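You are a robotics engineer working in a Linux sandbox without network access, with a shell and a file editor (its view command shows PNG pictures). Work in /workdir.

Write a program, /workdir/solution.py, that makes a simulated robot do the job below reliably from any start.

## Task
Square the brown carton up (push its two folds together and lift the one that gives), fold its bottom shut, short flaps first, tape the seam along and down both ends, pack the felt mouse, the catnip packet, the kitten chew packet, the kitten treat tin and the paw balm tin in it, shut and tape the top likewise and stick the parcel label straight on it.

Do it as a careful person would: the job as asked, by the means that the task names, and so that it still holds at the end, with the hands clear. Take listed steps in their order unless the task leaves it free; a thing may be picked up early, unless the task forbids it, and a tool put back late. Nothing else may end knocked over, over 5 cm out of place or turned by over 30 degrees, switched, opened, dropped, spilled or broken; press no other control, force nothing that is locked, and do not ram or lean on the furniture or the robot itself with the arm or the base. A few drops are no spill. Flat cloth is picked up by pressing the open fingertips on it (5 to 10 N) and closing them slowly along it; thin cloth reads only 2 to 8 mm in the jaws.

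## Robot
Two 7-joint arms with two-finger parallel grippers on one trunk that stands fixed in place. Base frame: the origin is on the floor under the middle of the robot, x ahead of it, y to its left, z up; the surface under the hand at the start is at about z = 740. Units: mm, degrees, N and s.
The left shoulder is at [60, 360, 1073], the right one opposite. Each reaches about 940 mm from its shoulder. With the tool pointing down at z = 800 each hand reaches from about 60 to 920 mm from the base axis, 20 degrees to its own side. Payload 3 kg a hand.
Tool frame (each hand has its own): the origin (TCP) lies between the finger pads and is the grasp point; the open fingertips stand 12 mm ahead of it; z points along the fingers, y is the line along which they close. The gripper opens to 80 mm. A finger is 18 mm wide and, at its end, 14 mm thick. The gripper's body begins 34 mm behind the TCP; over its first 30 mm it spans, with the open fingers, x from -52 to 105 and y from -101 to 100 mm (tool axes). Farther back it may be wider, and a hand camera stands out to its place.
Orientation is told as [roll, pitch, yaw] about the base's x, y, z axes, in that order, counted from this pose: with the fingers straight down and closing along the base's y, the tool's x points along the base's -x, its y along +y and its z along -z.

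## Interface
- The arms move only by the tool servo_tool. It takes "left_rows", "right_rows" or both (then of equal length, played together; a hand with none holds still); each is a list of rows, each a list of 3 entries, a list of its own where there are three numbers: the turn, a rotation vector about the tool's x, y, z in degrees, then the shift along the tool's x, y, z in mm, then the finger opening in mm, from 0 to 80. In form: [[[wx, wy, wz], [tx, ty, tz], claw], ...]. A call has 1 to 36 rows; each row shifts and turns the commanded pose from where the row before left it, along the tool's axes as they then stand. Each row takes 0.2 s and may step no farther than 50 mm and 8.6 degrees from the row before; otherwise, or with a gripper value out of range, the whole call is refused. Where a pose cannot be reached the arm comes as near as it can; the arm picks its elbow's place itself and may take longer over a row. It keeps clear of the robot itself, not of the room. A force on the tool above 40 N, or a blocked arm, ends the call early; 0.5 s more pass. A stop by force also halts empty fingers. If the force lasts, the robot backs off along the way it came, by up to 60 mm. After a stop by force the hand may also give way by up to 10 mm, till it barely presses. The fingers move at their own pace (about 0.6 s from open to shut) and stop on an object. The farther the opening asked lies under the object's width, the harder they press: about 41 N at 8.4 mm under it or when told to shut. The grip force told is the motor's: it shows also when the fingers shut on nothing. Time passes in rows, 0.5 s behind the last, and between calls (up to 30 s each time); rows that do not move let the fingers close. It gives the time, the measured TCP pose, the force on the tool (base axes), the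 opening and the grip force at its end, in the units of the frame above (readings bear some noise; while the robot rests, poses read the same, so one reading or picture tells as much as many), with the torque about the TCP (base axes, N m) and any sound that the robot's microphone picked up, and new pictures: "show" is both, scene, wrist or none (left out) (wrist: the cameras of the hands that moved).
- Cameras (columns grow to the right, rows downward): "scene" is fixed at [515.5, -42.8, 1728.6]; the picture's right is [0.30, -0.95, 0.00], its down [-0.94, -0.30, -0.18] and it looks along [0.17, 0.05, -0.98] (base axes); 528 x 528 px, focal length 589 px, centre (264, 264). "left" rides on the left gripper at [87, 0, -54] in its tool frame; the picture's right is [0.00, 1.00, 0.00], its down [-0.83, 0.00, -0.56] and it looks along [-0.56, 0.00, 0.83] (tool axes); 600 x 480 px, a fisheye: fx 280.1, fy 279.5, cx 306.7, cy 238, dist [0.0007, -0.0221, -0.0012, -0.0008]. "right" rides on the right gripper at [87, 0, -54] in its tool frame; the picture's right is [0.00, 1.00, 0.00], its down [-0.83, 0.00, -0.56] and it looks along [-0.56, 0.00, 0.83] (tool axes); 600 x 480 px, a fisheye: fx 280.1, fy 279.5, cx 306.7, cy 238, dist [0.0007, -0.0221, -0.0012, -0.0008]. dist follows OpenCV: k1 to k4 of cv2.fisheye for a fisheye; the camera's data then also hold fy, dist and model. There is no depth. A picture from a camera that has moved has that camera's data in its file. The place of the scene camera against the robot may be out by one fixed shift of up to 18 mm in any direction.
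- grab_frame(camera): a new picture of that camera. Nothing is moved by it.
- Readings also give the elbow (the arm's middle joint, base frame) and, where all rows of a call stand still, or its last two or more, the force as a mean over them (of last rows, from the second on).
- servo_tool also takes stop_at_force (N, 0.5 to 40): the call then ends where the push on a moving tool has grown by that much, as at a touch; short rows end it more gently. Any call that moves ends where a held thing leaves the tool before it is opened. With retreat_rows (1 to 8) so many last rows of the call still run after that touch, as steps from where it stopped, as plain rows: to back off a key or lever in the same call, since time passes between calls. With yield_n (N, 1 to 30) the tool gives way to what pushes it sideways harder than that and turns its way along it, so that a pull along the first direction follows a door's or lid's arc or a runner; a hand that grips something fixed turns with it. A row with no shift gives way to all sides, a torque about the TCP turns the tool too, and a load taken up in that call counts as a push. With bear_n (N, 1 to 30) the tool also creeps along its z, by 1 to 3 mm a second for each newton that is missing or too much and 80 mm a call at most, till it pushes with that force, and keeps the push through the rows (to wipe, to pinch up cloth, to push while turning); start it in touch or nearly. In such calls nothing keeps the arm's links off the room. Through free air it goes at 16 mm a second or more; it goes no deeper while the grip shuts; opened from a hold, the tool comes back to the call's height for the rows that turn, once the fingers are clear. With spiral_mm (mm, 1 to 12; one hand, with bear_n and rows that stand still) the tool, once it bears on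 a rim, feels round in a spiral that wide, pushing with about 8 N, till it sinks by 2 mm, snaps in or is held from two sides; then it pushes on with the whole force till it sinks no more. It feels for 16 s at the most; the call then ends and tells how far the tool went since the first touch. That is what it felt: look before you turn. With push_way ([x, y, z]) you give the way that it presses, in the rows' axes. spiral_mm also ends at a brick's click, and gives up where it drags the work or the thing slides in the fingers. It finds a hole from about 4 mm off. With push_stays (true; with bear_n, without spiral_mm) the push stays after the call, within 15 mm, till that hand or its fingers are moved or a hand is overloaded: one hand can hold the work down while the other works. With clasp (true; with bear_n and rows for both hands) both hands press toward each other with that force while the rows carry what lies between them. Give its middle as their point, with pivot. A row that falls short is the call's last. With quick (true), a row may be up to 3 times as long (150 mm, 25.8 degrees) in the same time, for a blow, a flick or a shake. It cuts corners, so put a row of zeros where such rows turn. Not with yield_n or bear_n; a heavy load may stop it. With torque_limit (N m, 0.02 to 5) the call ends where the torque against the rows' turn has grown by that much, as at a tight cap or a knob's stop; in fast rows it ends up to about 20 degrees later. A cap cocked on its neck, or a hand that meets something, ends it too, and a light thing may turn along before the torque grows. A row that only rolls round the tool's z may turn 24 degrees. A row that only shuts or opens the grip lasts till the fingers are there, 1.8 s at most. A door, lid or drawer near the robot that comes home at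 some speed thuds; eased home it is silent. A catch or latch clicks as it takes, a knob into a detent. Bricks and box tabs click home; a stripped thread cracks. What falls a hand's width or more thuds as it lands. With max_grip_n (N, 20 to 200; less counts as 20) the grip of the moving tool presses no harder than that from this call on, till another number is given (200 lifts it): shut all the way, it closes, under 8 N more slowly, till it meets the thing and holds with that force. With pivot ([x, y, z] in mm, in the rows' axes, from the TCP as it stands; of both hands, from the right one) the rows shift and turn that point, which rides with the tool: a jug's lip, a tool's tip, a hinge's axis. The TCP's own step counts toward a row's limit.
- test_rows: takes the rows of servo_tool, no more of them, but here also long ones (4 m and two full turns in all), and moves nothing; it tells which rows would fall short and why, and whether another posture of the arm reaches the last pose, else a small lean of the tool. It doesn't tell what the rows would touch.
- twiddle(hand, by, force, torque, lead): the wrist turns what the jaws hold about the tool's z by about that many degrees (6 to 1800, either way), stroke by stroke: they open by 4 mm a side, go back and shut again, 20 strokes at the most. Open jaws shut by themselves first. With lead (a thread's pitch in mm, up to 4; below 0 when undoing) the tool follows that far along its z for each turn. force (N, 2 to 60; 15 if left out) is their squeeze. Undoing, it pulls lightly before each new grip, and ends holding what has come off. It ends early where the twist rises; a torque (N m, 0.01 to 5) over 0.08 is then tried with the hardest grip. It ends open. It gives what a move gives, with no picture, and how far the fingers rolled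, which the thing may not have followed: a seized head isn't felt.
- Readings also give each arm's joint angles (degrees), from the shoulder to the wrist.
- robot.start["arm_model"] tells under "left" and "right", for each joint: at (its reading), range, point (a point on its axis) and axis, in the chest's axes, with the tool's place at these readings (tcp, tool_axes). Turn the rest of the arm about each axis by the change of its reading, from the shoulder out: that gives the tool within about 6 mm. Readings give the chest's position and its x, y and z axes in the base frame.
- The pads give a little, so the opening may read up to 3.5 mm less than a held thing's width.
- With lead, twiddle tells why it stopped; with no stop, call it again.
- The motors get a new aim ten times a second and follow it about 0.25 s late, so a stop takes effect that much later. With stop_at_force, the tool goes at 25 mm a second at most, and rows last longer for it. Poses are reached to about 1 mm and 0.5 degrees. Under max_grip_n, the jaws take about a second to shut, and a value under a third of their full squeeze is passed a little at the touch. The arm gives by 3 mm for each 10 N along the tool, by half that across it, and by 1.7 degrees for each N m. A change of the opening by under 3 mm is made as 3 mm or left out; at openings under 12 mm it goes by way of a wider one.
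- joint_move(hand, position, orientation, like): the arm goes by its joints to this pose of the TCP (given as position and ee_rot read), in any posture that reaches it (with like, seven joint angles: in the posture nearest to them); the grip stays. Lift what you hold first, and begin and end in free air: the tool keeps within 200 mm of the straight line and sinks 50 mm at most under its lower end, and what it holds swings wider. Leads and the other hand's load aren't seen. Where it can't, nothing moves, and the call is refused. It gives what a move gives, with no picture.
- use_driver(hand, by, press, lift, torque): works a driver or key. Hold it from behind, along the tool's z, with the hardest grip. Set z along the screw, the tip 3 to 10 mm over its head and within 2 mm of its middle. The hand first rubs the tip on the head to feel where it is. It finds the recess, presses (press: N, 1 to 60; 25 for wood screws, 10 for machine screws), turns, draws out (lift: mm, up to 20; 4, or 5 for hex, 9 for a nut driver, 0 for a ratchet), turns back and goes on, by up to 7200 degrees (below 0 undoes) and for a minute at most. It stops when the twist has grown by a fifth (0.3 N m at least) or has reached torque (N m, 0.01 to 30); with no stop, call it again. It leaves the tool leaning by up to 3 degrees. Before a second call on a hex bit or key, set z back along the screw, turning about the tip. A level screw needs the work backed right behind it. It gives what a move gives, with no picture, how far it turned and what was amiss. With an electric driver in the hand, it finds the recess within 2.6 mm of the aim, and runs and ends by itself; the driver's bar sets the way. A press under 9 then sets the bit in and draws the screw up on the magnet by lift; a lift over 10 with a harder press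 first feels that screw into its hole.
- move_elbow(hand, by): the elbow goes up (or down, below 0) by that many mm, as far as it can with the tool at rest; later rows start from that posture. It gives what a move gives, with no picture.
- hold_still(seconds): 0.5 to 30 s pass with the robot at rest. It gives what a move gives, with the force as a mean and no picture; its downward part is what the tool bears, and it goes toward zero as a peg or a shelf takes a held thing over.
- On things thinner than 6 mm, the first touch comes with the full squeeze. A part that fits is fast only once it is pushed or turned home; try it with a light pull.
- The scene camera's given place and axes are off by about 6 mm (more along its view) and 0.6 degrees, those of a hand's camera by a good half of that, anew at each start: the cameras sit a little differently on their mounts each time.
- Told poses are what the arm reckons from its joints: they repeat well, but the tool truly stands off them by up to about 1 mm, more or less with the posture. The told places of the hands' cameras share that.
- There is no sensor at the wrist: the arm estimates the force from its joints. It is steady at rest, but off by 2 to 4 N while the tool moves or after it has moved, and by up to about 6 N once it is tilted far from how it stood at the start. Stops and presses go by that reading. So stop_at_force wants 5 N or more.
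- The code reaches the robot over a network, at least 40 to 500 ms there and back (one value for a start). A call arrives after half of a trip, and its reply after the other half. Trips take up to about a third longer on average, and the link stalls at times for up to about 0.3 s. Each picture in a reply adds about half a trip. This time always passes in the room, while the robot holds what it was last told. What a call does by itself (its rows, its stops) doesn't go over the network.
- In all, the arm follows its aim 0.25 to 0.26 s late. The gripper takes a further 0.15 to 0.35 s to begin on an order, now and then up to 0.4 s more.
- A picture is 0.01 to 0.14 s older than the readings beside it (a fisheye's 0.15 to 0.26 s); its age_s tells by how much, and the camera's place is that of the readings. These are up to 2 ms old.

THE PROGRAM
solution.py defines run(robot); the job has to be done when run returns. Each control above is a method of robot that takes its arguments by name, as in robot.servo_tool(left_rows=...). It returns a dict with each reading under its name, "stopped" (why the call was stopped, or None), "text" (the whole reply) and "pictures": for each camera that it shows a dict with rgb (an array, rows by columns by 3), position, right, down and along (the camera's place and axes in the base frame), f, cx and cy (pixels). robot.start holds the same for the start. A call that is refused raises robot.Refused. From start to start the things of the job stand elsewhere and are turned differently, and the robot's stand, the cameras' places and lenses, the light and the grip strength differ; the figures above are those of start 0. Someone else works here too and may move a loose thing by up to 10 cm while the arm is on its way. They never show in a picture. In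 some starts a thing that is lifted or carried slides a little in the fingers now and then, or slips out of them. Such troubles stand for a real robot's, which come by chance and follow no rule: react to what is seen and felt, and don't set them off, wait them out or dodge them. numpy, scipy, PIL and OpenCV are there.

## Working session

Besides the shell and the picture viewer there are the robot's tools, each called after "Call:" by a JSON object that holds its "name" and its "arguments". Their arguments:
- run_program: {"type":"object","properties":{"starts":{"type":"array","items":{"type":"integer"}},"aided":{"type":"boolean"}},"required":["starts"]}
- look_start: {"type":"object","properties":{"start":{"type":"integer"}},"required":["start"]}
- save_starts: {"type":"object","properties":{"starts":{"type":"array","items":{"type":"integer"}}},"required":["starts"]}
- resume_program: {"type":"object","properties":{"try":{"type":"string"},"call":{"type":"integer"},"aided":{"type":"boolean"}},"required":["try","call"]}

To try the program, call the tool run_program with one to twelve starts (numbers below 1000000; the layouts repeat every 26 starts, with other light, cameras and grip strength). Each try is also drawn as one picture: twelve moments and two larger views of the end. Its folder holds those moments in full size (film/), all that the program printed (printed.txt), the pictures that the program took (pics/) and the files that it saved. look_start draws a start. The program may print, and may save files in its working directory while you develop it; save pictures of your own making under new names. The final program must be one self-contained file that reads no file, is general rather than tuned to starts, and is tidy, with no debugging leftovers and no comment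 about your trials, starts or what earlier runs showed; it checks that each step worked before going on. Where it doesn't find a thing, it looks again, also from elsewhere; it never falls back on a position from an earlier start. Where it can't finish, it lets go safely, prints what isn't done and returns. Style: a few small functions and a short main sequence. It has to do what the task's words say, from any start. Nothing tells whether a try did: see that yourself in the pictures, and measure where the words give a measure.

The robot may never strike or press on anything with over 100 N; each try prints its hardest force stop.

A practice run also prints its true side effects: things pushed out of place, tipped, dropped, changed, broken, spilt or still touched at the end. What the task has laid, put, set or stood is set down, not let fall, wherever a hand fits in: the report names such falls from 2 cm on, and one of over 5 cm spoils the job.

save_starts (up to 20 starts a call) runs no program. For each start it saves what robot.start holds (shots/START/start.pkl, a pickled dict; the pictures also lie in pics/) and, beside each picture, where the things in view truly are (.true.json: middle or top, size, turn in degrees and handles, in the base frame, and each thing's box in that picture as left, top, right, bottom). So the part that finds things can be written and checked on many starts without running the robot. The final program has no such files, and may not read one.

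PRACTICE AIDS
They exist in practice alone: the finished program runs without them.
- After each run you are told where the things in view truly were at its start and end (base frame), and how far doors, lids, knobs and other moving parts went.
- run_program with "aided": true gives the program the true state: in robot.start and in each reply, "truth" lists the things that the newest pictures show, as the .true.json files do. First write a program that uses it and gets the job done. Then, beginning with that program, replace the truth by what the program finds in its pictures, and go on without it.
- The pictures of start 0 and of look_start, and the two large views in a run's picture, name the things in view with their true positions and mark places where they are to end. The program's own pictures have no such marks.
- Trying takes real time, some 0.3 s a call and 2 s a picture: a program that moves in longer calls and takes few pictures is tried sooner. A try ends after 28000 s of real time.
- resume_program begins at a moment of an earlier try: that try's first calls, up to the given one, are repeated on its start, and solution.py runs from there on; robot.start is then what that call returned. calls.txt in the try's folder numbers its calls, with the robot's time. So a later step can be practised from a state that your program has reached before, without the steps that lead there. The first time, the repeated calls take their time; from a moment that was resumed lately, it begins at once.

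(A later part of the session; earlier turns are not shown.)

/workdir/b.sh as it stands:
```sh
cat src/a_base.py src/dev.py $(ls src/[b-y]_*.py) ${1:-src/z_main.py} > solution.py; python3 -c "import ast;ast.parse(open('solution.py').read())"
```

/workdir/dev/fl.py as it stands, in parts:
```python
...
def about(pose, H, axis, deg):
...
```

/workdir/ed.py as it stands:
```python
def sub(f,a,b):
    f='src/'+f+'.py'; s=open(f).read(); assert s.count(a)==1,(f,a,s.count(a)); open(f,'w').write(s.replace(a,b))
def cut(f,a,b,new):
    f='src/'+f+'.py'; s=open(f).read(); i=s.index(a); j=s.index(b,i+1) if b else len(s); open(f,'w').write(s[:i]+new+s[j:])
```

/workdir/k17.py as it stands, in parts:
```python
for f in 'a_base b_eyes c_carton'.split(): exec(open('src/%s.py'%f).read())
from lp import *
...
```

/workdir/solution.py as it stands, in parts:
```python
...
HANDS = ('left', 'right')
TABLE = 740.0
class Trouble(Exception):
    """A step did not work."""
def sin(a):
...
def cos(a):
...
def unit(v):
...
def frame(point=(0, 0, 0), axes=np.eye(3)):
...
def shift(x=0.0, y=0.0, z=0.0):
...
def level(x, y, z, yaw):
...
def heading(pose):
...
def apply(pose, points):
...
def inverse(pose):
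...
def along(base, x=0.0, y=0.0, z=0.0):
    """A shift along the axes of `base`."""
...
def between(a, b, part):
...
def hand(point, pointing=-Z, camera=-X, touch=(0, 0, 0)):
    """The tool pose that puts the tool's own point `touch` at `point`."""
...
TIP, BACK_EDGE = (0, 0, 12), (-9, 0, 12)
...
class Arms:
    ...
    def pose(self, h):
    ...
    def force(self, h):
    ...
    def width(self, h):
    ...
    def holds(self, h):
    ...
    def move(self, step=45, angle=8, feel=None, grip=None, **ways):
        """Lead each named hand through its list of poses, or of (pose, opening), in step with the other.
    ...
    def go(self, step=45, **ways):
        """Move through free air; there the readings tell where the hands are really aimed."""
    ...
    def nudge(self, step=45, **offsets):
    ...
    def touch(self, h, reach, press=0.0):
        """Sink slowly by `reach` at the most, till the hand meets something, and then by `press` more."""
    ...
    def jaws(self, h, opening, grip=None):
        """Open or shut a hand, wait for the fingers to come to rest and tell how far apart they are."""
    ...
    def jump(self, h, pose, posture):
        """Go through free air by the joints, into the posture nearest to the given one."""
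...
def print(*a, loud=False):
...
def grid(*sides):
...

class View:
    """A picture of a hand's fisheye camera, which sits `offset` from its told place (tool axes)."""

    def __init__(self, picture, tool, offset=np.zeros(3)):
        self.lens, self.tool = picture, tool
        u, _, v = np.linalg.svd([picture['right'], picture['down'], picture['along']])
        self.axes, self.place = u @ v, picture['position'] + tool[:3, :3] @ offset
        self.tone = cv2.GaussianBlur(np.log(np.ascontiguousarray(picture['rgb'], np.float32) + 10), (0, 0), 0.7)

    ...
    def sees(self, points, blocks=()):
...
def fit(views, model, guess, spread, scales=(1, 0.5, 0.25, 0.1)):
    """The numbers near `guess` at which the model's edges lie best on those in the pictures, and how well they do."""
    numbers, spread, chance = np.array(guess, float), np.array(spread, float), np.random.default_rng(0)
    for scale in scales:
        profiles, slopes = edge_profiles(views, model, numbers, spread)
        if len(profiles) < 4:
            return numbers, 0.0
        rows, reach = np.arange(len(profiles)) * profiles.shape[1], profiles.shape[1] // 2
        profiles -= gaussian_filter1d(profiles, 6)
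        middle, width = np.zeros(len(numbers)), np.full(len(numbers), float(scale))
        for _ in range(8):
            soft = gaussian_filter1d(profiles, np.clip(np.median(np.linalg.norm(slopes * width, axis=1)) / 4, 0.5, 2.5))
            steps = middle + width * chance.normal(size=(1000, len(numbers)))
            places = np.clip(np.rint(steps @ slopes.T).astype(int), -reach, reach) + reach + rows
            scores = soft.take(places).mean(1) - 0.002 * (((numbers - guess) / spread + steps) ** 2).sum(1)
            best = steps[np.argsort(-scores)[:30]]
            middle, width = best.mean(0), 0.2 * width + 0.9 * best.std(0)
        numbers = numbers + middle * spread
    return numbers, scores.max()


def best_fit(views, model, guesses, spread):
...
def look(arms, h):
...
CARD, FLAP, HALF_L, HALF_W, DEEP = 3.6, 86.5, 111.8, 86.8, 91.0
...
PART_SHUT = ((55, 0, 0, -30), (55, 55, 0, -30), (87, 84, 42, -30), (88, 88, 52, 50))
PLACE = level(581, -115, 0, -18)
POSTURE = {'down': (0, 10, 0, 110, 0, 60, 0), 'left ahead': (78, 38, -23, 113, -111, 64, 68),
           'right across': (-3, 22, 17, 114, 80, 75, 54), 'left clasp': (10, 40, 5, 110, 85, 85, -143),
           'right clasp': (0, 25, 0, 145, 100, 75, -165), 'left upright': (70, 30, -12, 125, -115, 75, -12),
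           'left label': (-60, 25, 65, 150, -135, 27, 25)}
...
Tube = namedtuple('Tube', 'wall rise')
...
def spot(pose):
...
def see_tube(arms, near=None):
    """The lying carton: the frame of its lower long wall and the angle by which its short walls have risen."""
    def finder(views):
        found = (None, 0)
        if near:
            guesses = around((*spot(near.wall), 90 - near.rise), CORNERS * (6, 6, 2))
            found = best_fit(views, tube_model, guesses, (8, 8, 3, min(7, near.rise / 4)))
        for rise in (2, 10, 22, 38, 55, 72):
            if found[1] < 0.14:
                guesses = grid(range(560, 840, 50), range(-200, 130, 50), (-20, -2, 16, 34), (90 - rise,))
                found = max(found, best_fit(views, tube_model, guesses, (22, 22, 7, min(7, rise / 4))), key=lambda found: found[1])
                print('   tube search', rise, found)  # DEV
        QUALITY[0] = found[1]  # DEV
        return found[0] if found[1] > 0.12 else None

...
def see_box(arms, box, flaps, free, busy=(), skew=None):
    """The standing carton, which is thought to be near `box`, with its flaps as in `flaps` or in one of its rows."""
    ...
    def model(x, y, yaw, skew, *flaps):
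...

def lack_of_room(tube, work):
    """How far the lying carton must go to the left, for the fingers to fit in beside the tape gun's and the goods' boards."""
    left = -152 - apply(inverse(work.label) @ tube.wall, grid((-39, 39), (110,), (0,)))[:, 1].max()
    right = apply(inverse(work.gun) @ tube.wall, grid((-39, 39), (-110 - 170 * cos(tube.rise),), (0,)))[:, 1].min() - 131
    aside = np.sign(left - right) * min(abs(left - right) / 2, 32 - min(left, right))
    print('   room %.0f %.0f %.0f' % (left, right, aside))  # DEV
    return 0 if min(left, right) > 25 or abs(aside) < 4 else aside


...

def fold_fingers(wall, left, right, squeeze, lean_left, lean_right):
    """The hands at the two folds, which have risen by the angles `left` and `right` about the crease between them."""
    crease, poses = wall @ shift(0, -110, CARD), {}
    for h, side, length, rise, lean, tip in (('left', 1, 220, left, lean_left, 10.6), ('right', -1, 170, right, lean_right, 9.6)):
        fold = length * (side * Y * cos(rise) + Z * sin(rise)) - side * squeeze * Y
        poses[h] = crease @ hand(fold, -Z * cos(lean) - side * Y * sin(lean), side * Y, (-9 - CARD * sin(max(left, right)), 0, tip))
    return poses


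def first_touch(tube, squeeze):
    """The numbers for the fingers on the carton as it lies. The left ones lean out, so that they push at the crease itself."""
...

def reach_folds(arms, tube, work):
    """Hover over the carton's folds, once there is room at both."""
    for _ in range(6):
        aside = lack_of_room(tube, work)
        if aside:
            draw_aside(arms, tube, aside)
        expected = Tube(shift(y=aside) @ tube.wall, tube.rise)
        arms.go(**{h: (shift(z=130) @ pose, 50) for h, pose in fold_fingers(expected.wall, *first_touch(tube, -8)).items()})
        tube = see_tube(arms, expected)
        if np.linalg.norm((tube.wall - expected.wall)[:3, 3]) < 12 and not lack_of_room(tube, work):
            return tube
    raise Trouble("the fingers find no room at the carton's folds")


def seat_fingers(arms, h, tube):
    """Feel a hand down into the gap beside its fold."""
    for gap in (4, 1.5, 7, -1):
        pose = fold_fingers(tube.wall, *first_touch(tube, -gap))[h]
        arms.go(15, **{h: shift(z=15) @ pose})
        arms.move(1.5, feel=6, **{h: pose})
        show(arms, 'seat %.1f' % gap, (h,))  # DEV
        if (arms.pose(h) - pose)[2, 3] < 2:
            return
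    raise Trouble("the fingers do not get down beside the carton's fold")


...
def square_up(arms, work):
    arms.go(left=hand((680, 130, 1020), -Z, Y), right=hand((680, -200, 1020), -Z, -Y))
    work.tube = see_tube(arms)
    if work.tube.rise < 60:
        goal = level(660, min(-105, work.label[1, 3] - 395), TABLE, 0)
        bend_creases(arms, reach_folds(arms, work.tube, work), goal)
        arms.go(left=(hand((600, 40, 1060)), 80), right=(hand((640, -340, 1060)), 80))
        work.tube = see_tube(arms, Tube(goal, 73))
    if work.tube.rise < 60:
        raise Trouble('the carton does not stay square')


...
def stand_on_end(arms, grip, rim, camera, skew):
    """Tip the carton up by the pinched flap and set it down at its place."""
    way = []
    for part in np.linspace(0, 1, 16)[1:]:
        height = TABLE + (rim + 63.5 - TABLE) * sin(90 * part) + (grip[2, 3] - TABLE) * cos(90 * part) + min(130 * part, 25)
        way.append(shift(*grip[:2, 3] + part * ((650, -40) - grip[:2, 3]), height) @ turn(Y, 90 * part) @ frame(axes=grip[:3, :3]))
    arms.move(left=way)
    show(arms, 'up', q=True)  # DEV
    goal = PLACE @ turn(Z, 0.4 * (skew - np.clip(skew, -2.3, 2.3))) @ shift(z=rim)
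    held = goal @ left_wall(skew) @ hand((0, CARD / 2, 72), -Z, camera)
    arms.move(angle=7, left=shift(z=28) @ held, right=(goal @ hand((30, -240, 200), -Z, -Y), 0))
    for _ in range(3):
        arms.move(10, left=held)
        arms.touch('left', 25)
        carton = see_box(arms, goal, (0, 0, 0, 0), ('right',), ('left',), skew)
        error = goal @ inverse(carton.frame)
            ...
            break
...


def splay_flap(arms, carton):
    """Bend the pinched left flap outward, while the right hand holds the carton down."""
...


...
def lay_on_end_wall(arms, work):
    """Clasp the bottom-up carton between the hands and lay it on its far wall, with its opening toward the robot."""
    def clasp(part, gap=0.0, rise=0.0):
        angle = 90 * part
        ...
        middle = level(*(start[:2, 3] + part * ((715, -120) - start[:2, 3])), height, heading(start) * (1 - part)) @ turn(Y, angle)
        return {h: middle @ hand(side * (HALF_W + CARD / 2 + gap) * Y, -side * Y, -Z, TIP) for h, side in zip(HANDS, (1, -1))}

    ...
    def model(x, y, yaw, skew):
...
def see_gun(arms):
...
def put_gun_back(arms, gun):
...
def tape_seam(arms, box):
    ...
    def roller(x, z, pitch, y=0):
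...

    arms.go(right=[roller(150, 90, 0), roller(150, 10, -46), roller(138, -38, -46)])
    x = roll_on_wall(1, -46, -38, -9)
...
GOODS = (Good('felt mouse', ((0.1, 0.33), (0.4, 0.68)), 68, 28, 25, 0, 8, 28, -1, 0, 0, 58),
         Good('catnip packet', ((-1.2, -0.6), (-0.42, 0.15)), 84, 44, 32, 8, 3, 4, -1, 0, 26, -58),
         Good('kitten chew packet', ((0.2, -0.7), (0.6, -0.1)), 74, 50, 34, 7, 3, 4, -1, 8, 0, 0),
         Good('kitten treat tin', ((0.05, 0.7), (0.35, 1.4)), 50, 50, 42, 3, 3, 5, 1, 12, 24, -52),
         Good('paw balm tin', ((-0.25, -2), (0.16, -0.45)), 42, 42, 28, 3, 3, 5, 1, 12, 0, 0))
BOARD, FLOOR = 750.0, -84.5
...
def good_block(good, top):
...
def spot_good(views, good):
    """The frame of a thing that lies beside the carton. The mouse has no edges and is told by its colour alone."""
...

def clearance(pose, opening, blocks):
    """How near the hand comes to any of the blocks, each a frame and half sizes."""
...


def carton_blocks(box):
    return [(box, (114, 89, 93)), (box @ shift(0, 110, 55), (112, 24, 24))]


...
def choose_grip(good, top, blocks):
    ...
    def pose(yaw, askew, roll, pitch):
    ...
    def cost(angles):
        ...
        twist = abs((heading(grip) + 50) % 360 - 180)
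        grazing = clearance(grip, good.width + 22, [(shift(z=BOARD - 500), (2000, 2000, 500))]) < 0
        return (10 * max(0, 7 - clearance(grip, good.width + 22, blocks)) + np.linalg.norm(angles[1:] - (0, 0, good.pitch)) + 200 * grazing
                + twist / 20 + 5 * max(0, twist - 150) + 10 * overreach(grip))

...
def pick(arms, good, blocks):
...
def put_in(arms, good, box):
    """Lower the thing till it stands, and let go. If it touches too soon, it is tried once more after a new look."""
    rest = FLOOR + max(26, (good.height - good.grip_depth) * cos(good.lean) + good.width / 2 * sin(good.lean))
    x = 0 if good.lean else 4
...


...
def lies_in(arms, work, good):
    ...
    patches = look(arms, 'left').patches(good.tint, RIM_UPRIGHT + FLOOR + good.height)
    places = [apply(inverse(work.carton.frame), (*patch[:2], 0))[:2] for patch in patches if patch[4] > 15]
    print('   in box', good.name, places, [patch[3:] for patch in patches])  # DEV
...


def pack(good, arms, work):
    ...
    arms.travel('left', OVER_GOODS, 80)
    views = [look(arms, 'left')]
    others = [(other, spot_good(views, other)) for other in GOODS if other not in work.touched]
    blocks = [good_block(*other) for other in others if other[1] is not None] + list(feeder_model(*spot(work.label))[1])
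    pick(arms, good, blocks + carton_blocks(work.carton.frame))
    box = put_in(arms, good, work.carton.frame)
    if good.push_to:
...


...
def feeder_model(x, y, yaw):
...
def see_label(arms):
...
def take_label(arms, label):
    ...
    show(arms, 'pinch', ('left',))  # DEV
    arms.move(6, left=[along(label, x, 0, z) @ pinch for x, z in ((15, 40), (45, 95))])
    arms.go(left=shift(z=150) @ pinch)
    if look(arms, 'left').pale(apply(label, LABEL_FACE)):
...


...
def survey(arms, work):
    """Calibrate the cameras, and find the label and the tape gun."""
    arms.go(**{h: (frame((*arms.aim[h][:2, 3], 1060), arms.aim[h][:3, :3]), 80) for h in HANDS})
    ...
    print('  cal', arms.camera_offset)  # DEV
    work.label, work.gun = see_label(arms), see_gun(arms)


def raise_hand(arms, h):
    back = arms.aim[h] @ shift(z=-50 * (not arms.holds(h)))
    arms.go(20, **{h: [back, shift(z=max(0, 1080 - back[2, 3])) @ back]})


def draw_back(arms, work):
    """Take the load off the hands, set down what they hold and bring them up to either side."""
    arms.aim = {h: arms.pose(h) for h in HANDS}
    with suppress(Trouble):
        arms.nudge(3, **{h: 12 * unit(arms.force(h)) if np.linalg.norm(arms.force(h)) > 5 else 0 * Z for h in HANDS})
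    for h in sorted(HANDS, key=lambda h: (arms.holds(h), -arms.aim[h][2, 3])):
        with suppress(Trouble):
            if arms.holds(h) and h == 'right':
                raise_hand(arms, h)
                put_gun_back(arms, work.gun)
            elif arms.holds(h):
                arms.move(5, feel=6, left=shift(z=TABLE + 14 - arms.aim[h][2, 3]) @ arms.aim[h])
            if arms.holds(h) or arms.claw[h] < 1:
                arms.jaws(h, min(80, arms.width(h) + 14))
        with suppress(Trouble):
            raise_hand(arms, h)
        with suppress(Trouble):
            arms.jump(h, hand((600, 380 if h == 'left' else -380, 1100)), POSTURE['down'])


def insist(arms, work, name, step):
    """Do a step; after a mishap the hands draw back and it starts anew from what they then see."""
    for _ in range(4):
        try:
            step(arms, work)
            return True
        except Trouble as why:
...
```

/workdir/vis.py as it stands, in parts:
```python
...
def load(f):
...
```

```bash
cd /workdir && cp -r src old/src_076 && cat > e1.py <<'E'
from ed import *
sub('b_eyes', """    numbers, spread, chance = np.array(guess, float), np.array(spread, float), np.random.default_rng(0)
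""", """    numbers, spread, chance = np.array(guess, float), np.array(spread, float), np.random.default_rng(0)
    fewest = max(4, len(model(*numbers)[0]) / 3)
""")
sub('b_eyes', "if len(profiles) < 4:", "if len(profiles) < fewest:")
sub('b_eyes', """class View:""", """def gap(points, blocks):
    \"\"\"How near the points come to any of the blocks; below 0 they are inside one.\"\"\"
    outside = [np.abs(apply(inverse(middle), points)) - half for middle, half in blocks]
    return min((np.linalg.norm(np.maximum(out, 0), axis=1) + np.minimum(out.max(1), 0)).min() for out in outside)


def hand_outline(pose, opening):
    out = opening / 2 + 14
    return apply(pose, np.vstack([grid((-9, 9), (-out, -out + 14, out - 14, out), (12, -10)), grid((-9, 9), (-out - 10, out + 10), (-20,)),
                                  grid((-31, 0, 31), np.linspace(-102, 102, 13), (-34, -60, -90)), grid((-60, 74, 105), (-15, 15), (-41, -75)),
                                  grid((-50, 0, 50), (-50, 0, 50), (-113, -160, -210))]))


class View:""")
cut('e_pack', 'def clearance(', 'def carton_blocks', '''def things_about(arms, goods, label):
    """The blocks of the label's feeder and of those goods that the left hand sees."""
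    views = [look(arms, 'left')]
    tops = [(good, spot_good(views, good)) for good in goods]
    return [good_block(good, top) for good, top in tops if top is not None] + list(feeder_model(*spot(label))[1])


''')
sub('e_pack', """        grazing = clearance(grip, good.width + 22, [(shift(z=BOARD - 500), (2000, 2000, 500))]) < 0
        return (10 * max(0, 7 - clearance(grip, good.width + 22, blocks)) + np.linalg.norm(angles[1:] - (0, 0, good.pitch)) + 200 * grazing
""", """        outline = hand_outline(grip, good.width + 22)
        return (10 * max(0, 7 - gap(outline, blocks)) + np.linalg.norm(angles[1:] - (0, 0, good.pitch)) + 200 * (outline[:, 2].min() < BOARD)
""")
cut('e_pack', "    views = [look(arms, 'left')]\n    others", "    box = put_in", """    others = things_about(arms, [other for other in GOODS if other not in work.touched], work.label)
    pick(arms, good, others + carton_blocks(work.carton.frame))
""")
sub('e_pack', "rest = FLOOR + max(26, ", "rest = FLOOR + max(26 if good.row < 0 else 31, ")
sub('e_pack', "if patch[4] > 15]", "if patch[3] > 20]")
cut('c_carton', "        for rise in (2, 10, 22", "        QUALITY", """        for rise, sure in ((near.rise if near else 2, 0.14), *((rise, 0.125) for rise in (2, 10, 22, 38, 55, 72))):
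            if found[1] < sure:
                guesses = grid(range(560, 840, 50), range(-200, 130, 50), (-20, -2, 16, 34), (90 - rise,))
                found = max(found, best_fit(views, tube_model, guesses, (22, 22, 7, min(7, rise / 4))), key=lambda found: found[1])
                print('   tube search', rise, found)  # DEV
""")
cut('c_carton', "def lack_of_room", "def fold_fingers", "")
cut('c_carton', "def reach_folds", "def seat_fingers", '''def lack_of_room(tube, blocks):
    """The shift of the lying carton that lets the hands get at both its folds."""
    outlines = [hand_outline(pose, 50) for pose in fold_fingers(tube.wall, *first_touch(tube, -4)).values()]
    corners = apply(tube.wall, grid((-132, 132), (110, -110 - 170 * cos(tube.rise)), (CARD,)))

    def cost(way):
        return np.linalg.norm(way) / 12 + sum(max(0, 10 - gap(outline + way, blocks)) for outline in outlines) + max(0, -gap(corners + way, blocks)) / 3

    print('   room', [round(gap(outline, blocks)) for outline in outlines], round(gap(corners, blocks)))  # DEV
    if gap(np.vstack(outlines), blocks) > 2.5:
        return 0 * X
    return min(grid(range(-72, 73, 8), range(-90, 91, 3), (0,)), key=cost)


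def draw_aside(arms, tube, way):
    rise = max(0, tube.rise - 2)
    press = tube.wall @ hand((0, 110 - 170 * cos(rise), 2 * CARD + 170 * sin(rise)), -Z, Y, TIP)
    arms.go(right=hand((680, -330, 1020), -Z, -Y))
    arms.go(left=[(shift(z=z) @ press, 50) for z in (130, 20)])
    arms.touch('left', 45, 3)
    arms.nudge(3, left=way + 4 * unit(way))
    arms.nudge(left=130 * Z)


def reach_folds(arms, tube, blocks):
    """Hover over the carton's folds, once there is room at both."""
    for _ in range(6):
        way = lack_of_room(tube, blocks)
        print('   way', way)  # DEV
        if way.any():
            draw_aside(arms, tube, way)
        expected = Tube(frame(way) @ tube.wall, tube.rise)
        arms.go(**{h: (shift(z=130) @ pose, 50) for h, pose in fold_fingers(expected.wall, 0, tube.rise, -8, -15, -15).items()})
        tube = see_tube(arms, expected)
        if np.linalg.norm((tube.wall - expected.wall)[:3, 3]) < 12 and not lack_of_room(tube, blocks).any():
            return tube
    raise Trouble("the fingers find no room at the carton's folds")


''')
sub('c_carton', "for gap in (4, 1.5, 7, -1):", "for slack in (4, 1.5, 7, -1):")
sub('c_carton', "first_touch(tube, -gap))[h]", "first_touch(tube, -slack))[h]")
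sub('c_carton', "'seat %.1f' % gap", "'seat %.1f' % slack")
sub('c_carton', "reach_folds(arms, work.tube, work)", "reach_folds(arms, work.tube, work.blocks)")
sub('c_carton', "def clasp(part, gap=0.0, rise=0.0):", "def clasp(part, slack=0.0, rise=0.0):")
sub('c_carton', "HALF_W + CARD / 2 + gap)", "HALF_W + CARD / 2 + slack)")
sub('c_carton', "PLACE = level(581, -115, 0, -18)", "PLACE = level(581, -115, 0, -20)")
cut('c_carton', "    for _ in range(3):\n        arms.move(10, left=held)", "def splay_flap", """    for last in (False, False, True):
        arms.move(10, left=held)
        arms.touch('left', 25)
        carton = see_box(arms, goal, (0, 0, 0, 0), ('right',), ('left',), skew)
        if last or np.linalg.norm((goal - carton.frame)[:2, 3]) < 8 and abs(heading(carton.frame) - heading(goal)) < 2:
            return carton
        arms.nudge(5, left=14 * Z)
        held = between(carton.frame, goal, 0.75) @ inverse(carton.frame) @ arms.aim['left']


""")
sub('d_tape', "[roller(150, 90, 0), roller(150, 10, -46), roller(138, -38, -46)]", "[roller(150, 90, 0), roller(140, -5, -25), roller(138, -38, -46)]")
sub('f_label', """    arms.move(6, left=[along(label, x, 0, z) @ pinch for x, z in ((15, 40), (45, 95))])
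""", """    for x, z in ((8, 22), (15, 40), (45, 95)):
        with suppress(Trouble):  # The jaws shut only as the label bends into them, which the robot may take for a loss.
            arms.move(6, left=along(label, x, 0, z) @ pinch)
""")
sub('z_main', """    work.label, work.gun = see_label(arms), see_gun(arms)
""", """    work.label, work.gun = see_label(arms), see_gun(arms)
    boards = [(work.label @ shift(117, -42, -90), (170, 110, 15)), (work.gun @ shift(-136.5, 51, -44), (170, 80, 15))]
    work.blocks = boards + things_about(arms, GOODS, work.label)
""")
sub('z_main', "Calibrate the cameras, and find the label and the tape gun.", "Calibrate the cameras, and find the label, the tape gun and what else stands about.")
cut('z_main', "def raise_hand", "def insist", '''def raise_hand(arms, h):
    back = arms.aim[h] @ shift(z=-50 * (not arms.holds(h)))
    with suppress(Trouble):
        arms.go(20, **{h: [back, shift(z=max(0, 1080 - back[2, 3])) @ back]})


def let_go(arms, work, h):
    if arms.holds(h) and h == 'right':
        raise_hand(arms, h)
        put_gun_back(arms, work.gun)
    elif arms.holds(h):
        arms.move(5, feel=6, left=shift(z=TABLE + 14 - arms.aim[h][2, 3]) @ arms.aim[h])
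    if arms.holds(h) or arms.claw[h] < 1:
        arms.jaws(h, min(80, arms.width(h) + 14))


def draw_back(arms, work):
    """Take the load off the hands, set down what they hold and bring them up to either side."""
    arms.aim = {h: arms.pose(h) for h in HANDS}
    with suppress(Trouble):
        arms.nudge(3, **{h: 12 * unit(arms.force(h)) if np.linalg.norm(arms.force(h)) > 5 else 0 * Z for h in HANDS})
    for h in sorted(HANDS, key=lambda h: (arms.holds(h), -arms.aim[h][2, 3])):
        for _ in range(2):
            with suppress(Trouble):
                let_go(arms, work, h)
        raise_hand(arms, h)
        with suppress(Trouble):
            arms.jump(h, hand((600, 380 if h == 'left' else -380, 1100)), POSTURE['down'])


''')
sub('z_main', """            draw_back(arms, work)
    return False""", """            draw_back(arms, work)
            if any(map(arms.holds, HANDS)):
                break
    return False""")
E
python3 e1.py && sh b.sh && grep -n "gap\b" solution.py | head -20
cat > k18.py <<'E'
for f in 'a_base b_eyes c_carton e_pack f_label'.split(): exec(open('src/%s.py'%f).read())
import pickle,time
np.set_printoptions(precision=0, suppress=True)
L=pickle.load(open('layouts.pkl','rb'))
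for s in sorted(L):
    T=L[s]; c=T.get('brown carton')
    if not c or 'size' not in c or 'goods board' not in T: print(s,'none',[k for k in T if 'carton' not in k]); continue
    wall=level(*c['centre'][:2], TABLE, c['yaw'] + 90)
    b=T['goods board']['centre']; label=level(b[0]-117,b[1]+42,825,0)
    g=T['blue tape gun']; gb=[e for k,e in T.items() if 'board' in k and 'goods' not in k]
    blocks=[(label @ shift(117, -42, -90), (170, 110, 15))]+list(feeder_model(*spot(label))[1])+[(level(*e['centre'],e['yaw']),np.array(e['size'])/2) for e in gb]
    blocks+=[(level(*T[k.name]['centre'],T[k.name]['yaw']),np.array(T[k.name]['size'])/2) for k in GOODS if k.name in T]
    t=time.time(); w=lack_of_room(Tube(wall,2),blocks); print(s,np.array(spot(wall)),len(blocks),w,'%.1f'%(time.time()-t), [(e['centre'],e['size'],e['yaw']) for e in gb][:1], g['yaw'])
    if w.any(): lack_of_room(Tube(frame(w)@wall,2),blocks)
E
python3 k18.py
```

```text
265:def gap(points, blocks):
552:        return np.linalg.norm(way) / 12 + sum(max(0, 10 - gap(outline + way, blocks)) for outline in outlines) + max(0, -gap(corners + way, blocks)) / 3
554:    print('   room', [round(gap(outline, blocks)) for outline in outlines], round(gap(corners, blocks)))  # DEV
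555:    if gap(np.vstack(outlines), blocks) > 2.5:
586:    """Feel a hand down into the gap beside its fold."""
1019:        return (10 * max(0, 7 - gap(outline, blocks)) + np.linalg.norm(angles[1:] - (0, 0, good.pitch)) + 200 * (outline[:, 2].min() < BOARD)
   room [15, 381] 53
0 [666. -18.   0.] 8 [0. 0. 0.] 0.0 [] 16.0
   room [10, 11] -3
1 [667.  25. -20.] 9 [0. 0. 0.] 0.0 [([692.0, -360.0, 745.0], [160.0, 340.0, 10.0], -88.0)] 4.0
   room [4, 8] -4
2 [713. -43. -18.] 9 [0. 0. 0.] 0.0 [([692.0, -431.0, 745.0], [160.0, 340.0, 10.0], -91.0)] 1.0
   room [15, -4] 6
3 [673. -16.   7.] 9 [-72  12   0] 1.0 [([673.0, -385.0, 745.0], [160.0, 340.0, 10.0], -83.0)] 9.0
   room [7, 5] 24
   room [11, 50] 3
4 [627. -23.  34.] 9 [0. 0. 0.] 0.0 [([670.0, -444.0, 745.0], [160.0, 340.0, 10.0], -84.0)] 8.0
   room [5, 19] 5
5 [714. -48.   9.] 10 [0. 0. 0.] 0.0 [([400.0, 650.0, 439.0], [1251.0, 380.0, 881.0], 0.0)] -11.0
   room [6, 2] -3
6 [720.   2. -15.] 9 [0 3 0] 1.0 [([657.0, -382.0, 745.0], [160.0, 340.0, 10.0], -89.0)] 3.0
   room [3, 5] 0
   room [9, 12] 19
7 [706.  19.  -5.] 9 [0. 0. 0.] 0.0 [([675.0, -382.0, 745.0], [160.0, 340.0, 10.0], -104.0)] -12.0
   room [9, 58] 18
8 [739.  27. -21.] 9 [0. 0. 0.] 0.0 [([835.0, -400.0, 745.0], [160.0, 340.0, 10.0], -82.0)] 10.0
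   room [9, 56] 14
9 [729.  42. -14.] 9 [0. 0. 0.] 0.0 [([764.0, -402.0, 745.0], [160.0, 340.0, 10.0], -94.0)] -2.0
   room [15, 28] 23
10 [628. -12. -12.] 9 [0. 0. 0.] 0.0 [([776.0, -442.0, 745.0], [160.0, 340.0, 10.0], -98.0)] -6.0
   room [9, 48] 11
11 [705. -51. -12.] 9 [0. 0. 0.] 0.0 [([686.0, -483.0, 745.0], [160.0, 340.0, 10.0], -93.0)] -1.0
   room [6, 45] -2
12 [636. -48. -18.] 9 [0. 0. 0.] 0.0 [([729.0, -497.0, 745.0], [160.0, 340.0, 10.0], -99.0)] -7.0Traceback (most recent call last):
  File "/workdir/k18.py", line 10, in <module>
    g=T['blue tape gun']; gb=[e for k,e in T.items() if 'board' in k and 'goods' not in k]
      ~^^^^^^^^^^^^^^^^^
KeyError: 'blue tape gun'
```

```bash
cd /workdir && sed -i 's/grid((-60, 74, 105), (-15, 15), (-41, -75))/grid((-60, 74, 108), (-15, 15), (-41, -75))/' src/b_eyes.py && cat > k18.py <<'E'
for f in 'a_base b_eyes c_carton e_pack f_label'.split(): exec(open('src/%s.py'%f).read())
import pickle,time
np.set_printoptions(precision=0, suppress=True)
L=pickle.load(open('layouts.pkl','rb'))
def one(s,wall,label,gb,T):
    blocks=[(label @ shift(117, -42, -90), (170, 110, 15))]+list(feeder_model(*spot(label))[1])+[(g,(170,80,15)) for g in gb]
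    blocks+=[(level(*T[k.name]['centre'],T[k.name]['yaw']),np.array(T[k.name]['size'])/2) for k in GOODS if k.name in T]
    w=lack_of_room(Tube(wall,2),blocks)
    if w.any(): print(s,np.array(spot(wall)),w); lack_of_room(Tube(frame(w)@wall,2),blocks)
for s in sorted(L):
    T=L[s]; c=T.get('brown carton')
    if not c or 'size' not in c or 'goods board' not in T: print(s,'none'); continue
    wall=level(*c['centre'][:2], TABLE, c['yaw'] + 90)
    b=T['goods board']['centre']; label=level(b[0]-117,b[1]+42,825,0)
    gb=[level(*e['centre'][:2],735,e['yaw']+90) for k,e in T.items() if 'board' in k and 'goods' not in k and e['size'][2]==10]
    print(s,end=' '); one(s,wall,label,gb,T)
one(16,level(721,-45,TABLE,5),level(633,247,825,0),[level(855.8,-499.3,779,-5.8)@shift(-136.5,51,-44)],{})
E
python3 k18.py
```

```text
0    room [15, 381] 53
1    room [9, 11] -3
2    room [4, 8] -4
3    room [15, -4] 6
4    room [11, 50] 3
5    room [2, 19] 5
5 [714. -48.   9.] [16 -9  0]
   room [11, 14] 0
6    room [6, 2] -3
6 [720.   2. -15.] [0 3 0]
   room [3, 5] 0
7    room [9, 12] 19
8    room [9, 58] 18
9    room [9, 56] 14
10    room [14, 28] 23
11    room [9, 48] 11
12    room [6, 45] -2
13    room [14, 417] 75
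14    room [11, 371] 24
15    room [16, 394] 49
16 none
17    room [14, 372] 29
18 none
19    room [15, 379] 39
20    room [15, 386] 58
21    room [9, 348] 4
22 none
23    room [-1, 351] 5
23 [630.   5.  12.] [  0 -15   0]
   room [11, 365] 20
24 none
25 none
   room [-2, 3] 8
16 [721. -45.   5.] [72 -3  0]
   room [8, 8] 12
```

```bash
cd /workdir && cat > e1.py <<'E'
from ed import *
sub('c_carton', """        return np.linalg.norm(way) / 12 + sum(max(0, 10 - gap(outline + way, blocks)) for outline in outlines) + max(0, -gap(corners + way, blocks)) / 3
""", """        tight = np.interp([gap(outline + way, blocks) for outline in outlines], (2, 5, 10), (30, 4, 0)).sum()
        return tight + np.linalg.norm(way) / 12 + max(0, -gap(corners + way, blocks)) / 3
""")
E
python3 e1.py; python3 k18.py | grep -A1 "\]  *\[" ; sh b.sh
```

```text
3 [673. -16.   7.] [-72  12   0]
   room [4, 5] 24
--
5 [714. -48.   9.] [16 -9  0]
   room [11, 14] 0
--
6 [720.   2. -15.] [-16   3   0]
   room [3, 5] 0
--
23 [630.   5.  12.] [  0 -15   0]
   room [11, 365] 20
--
16 [721. -45.   5.] [40  0  0]
   room [5, 7] 12
```

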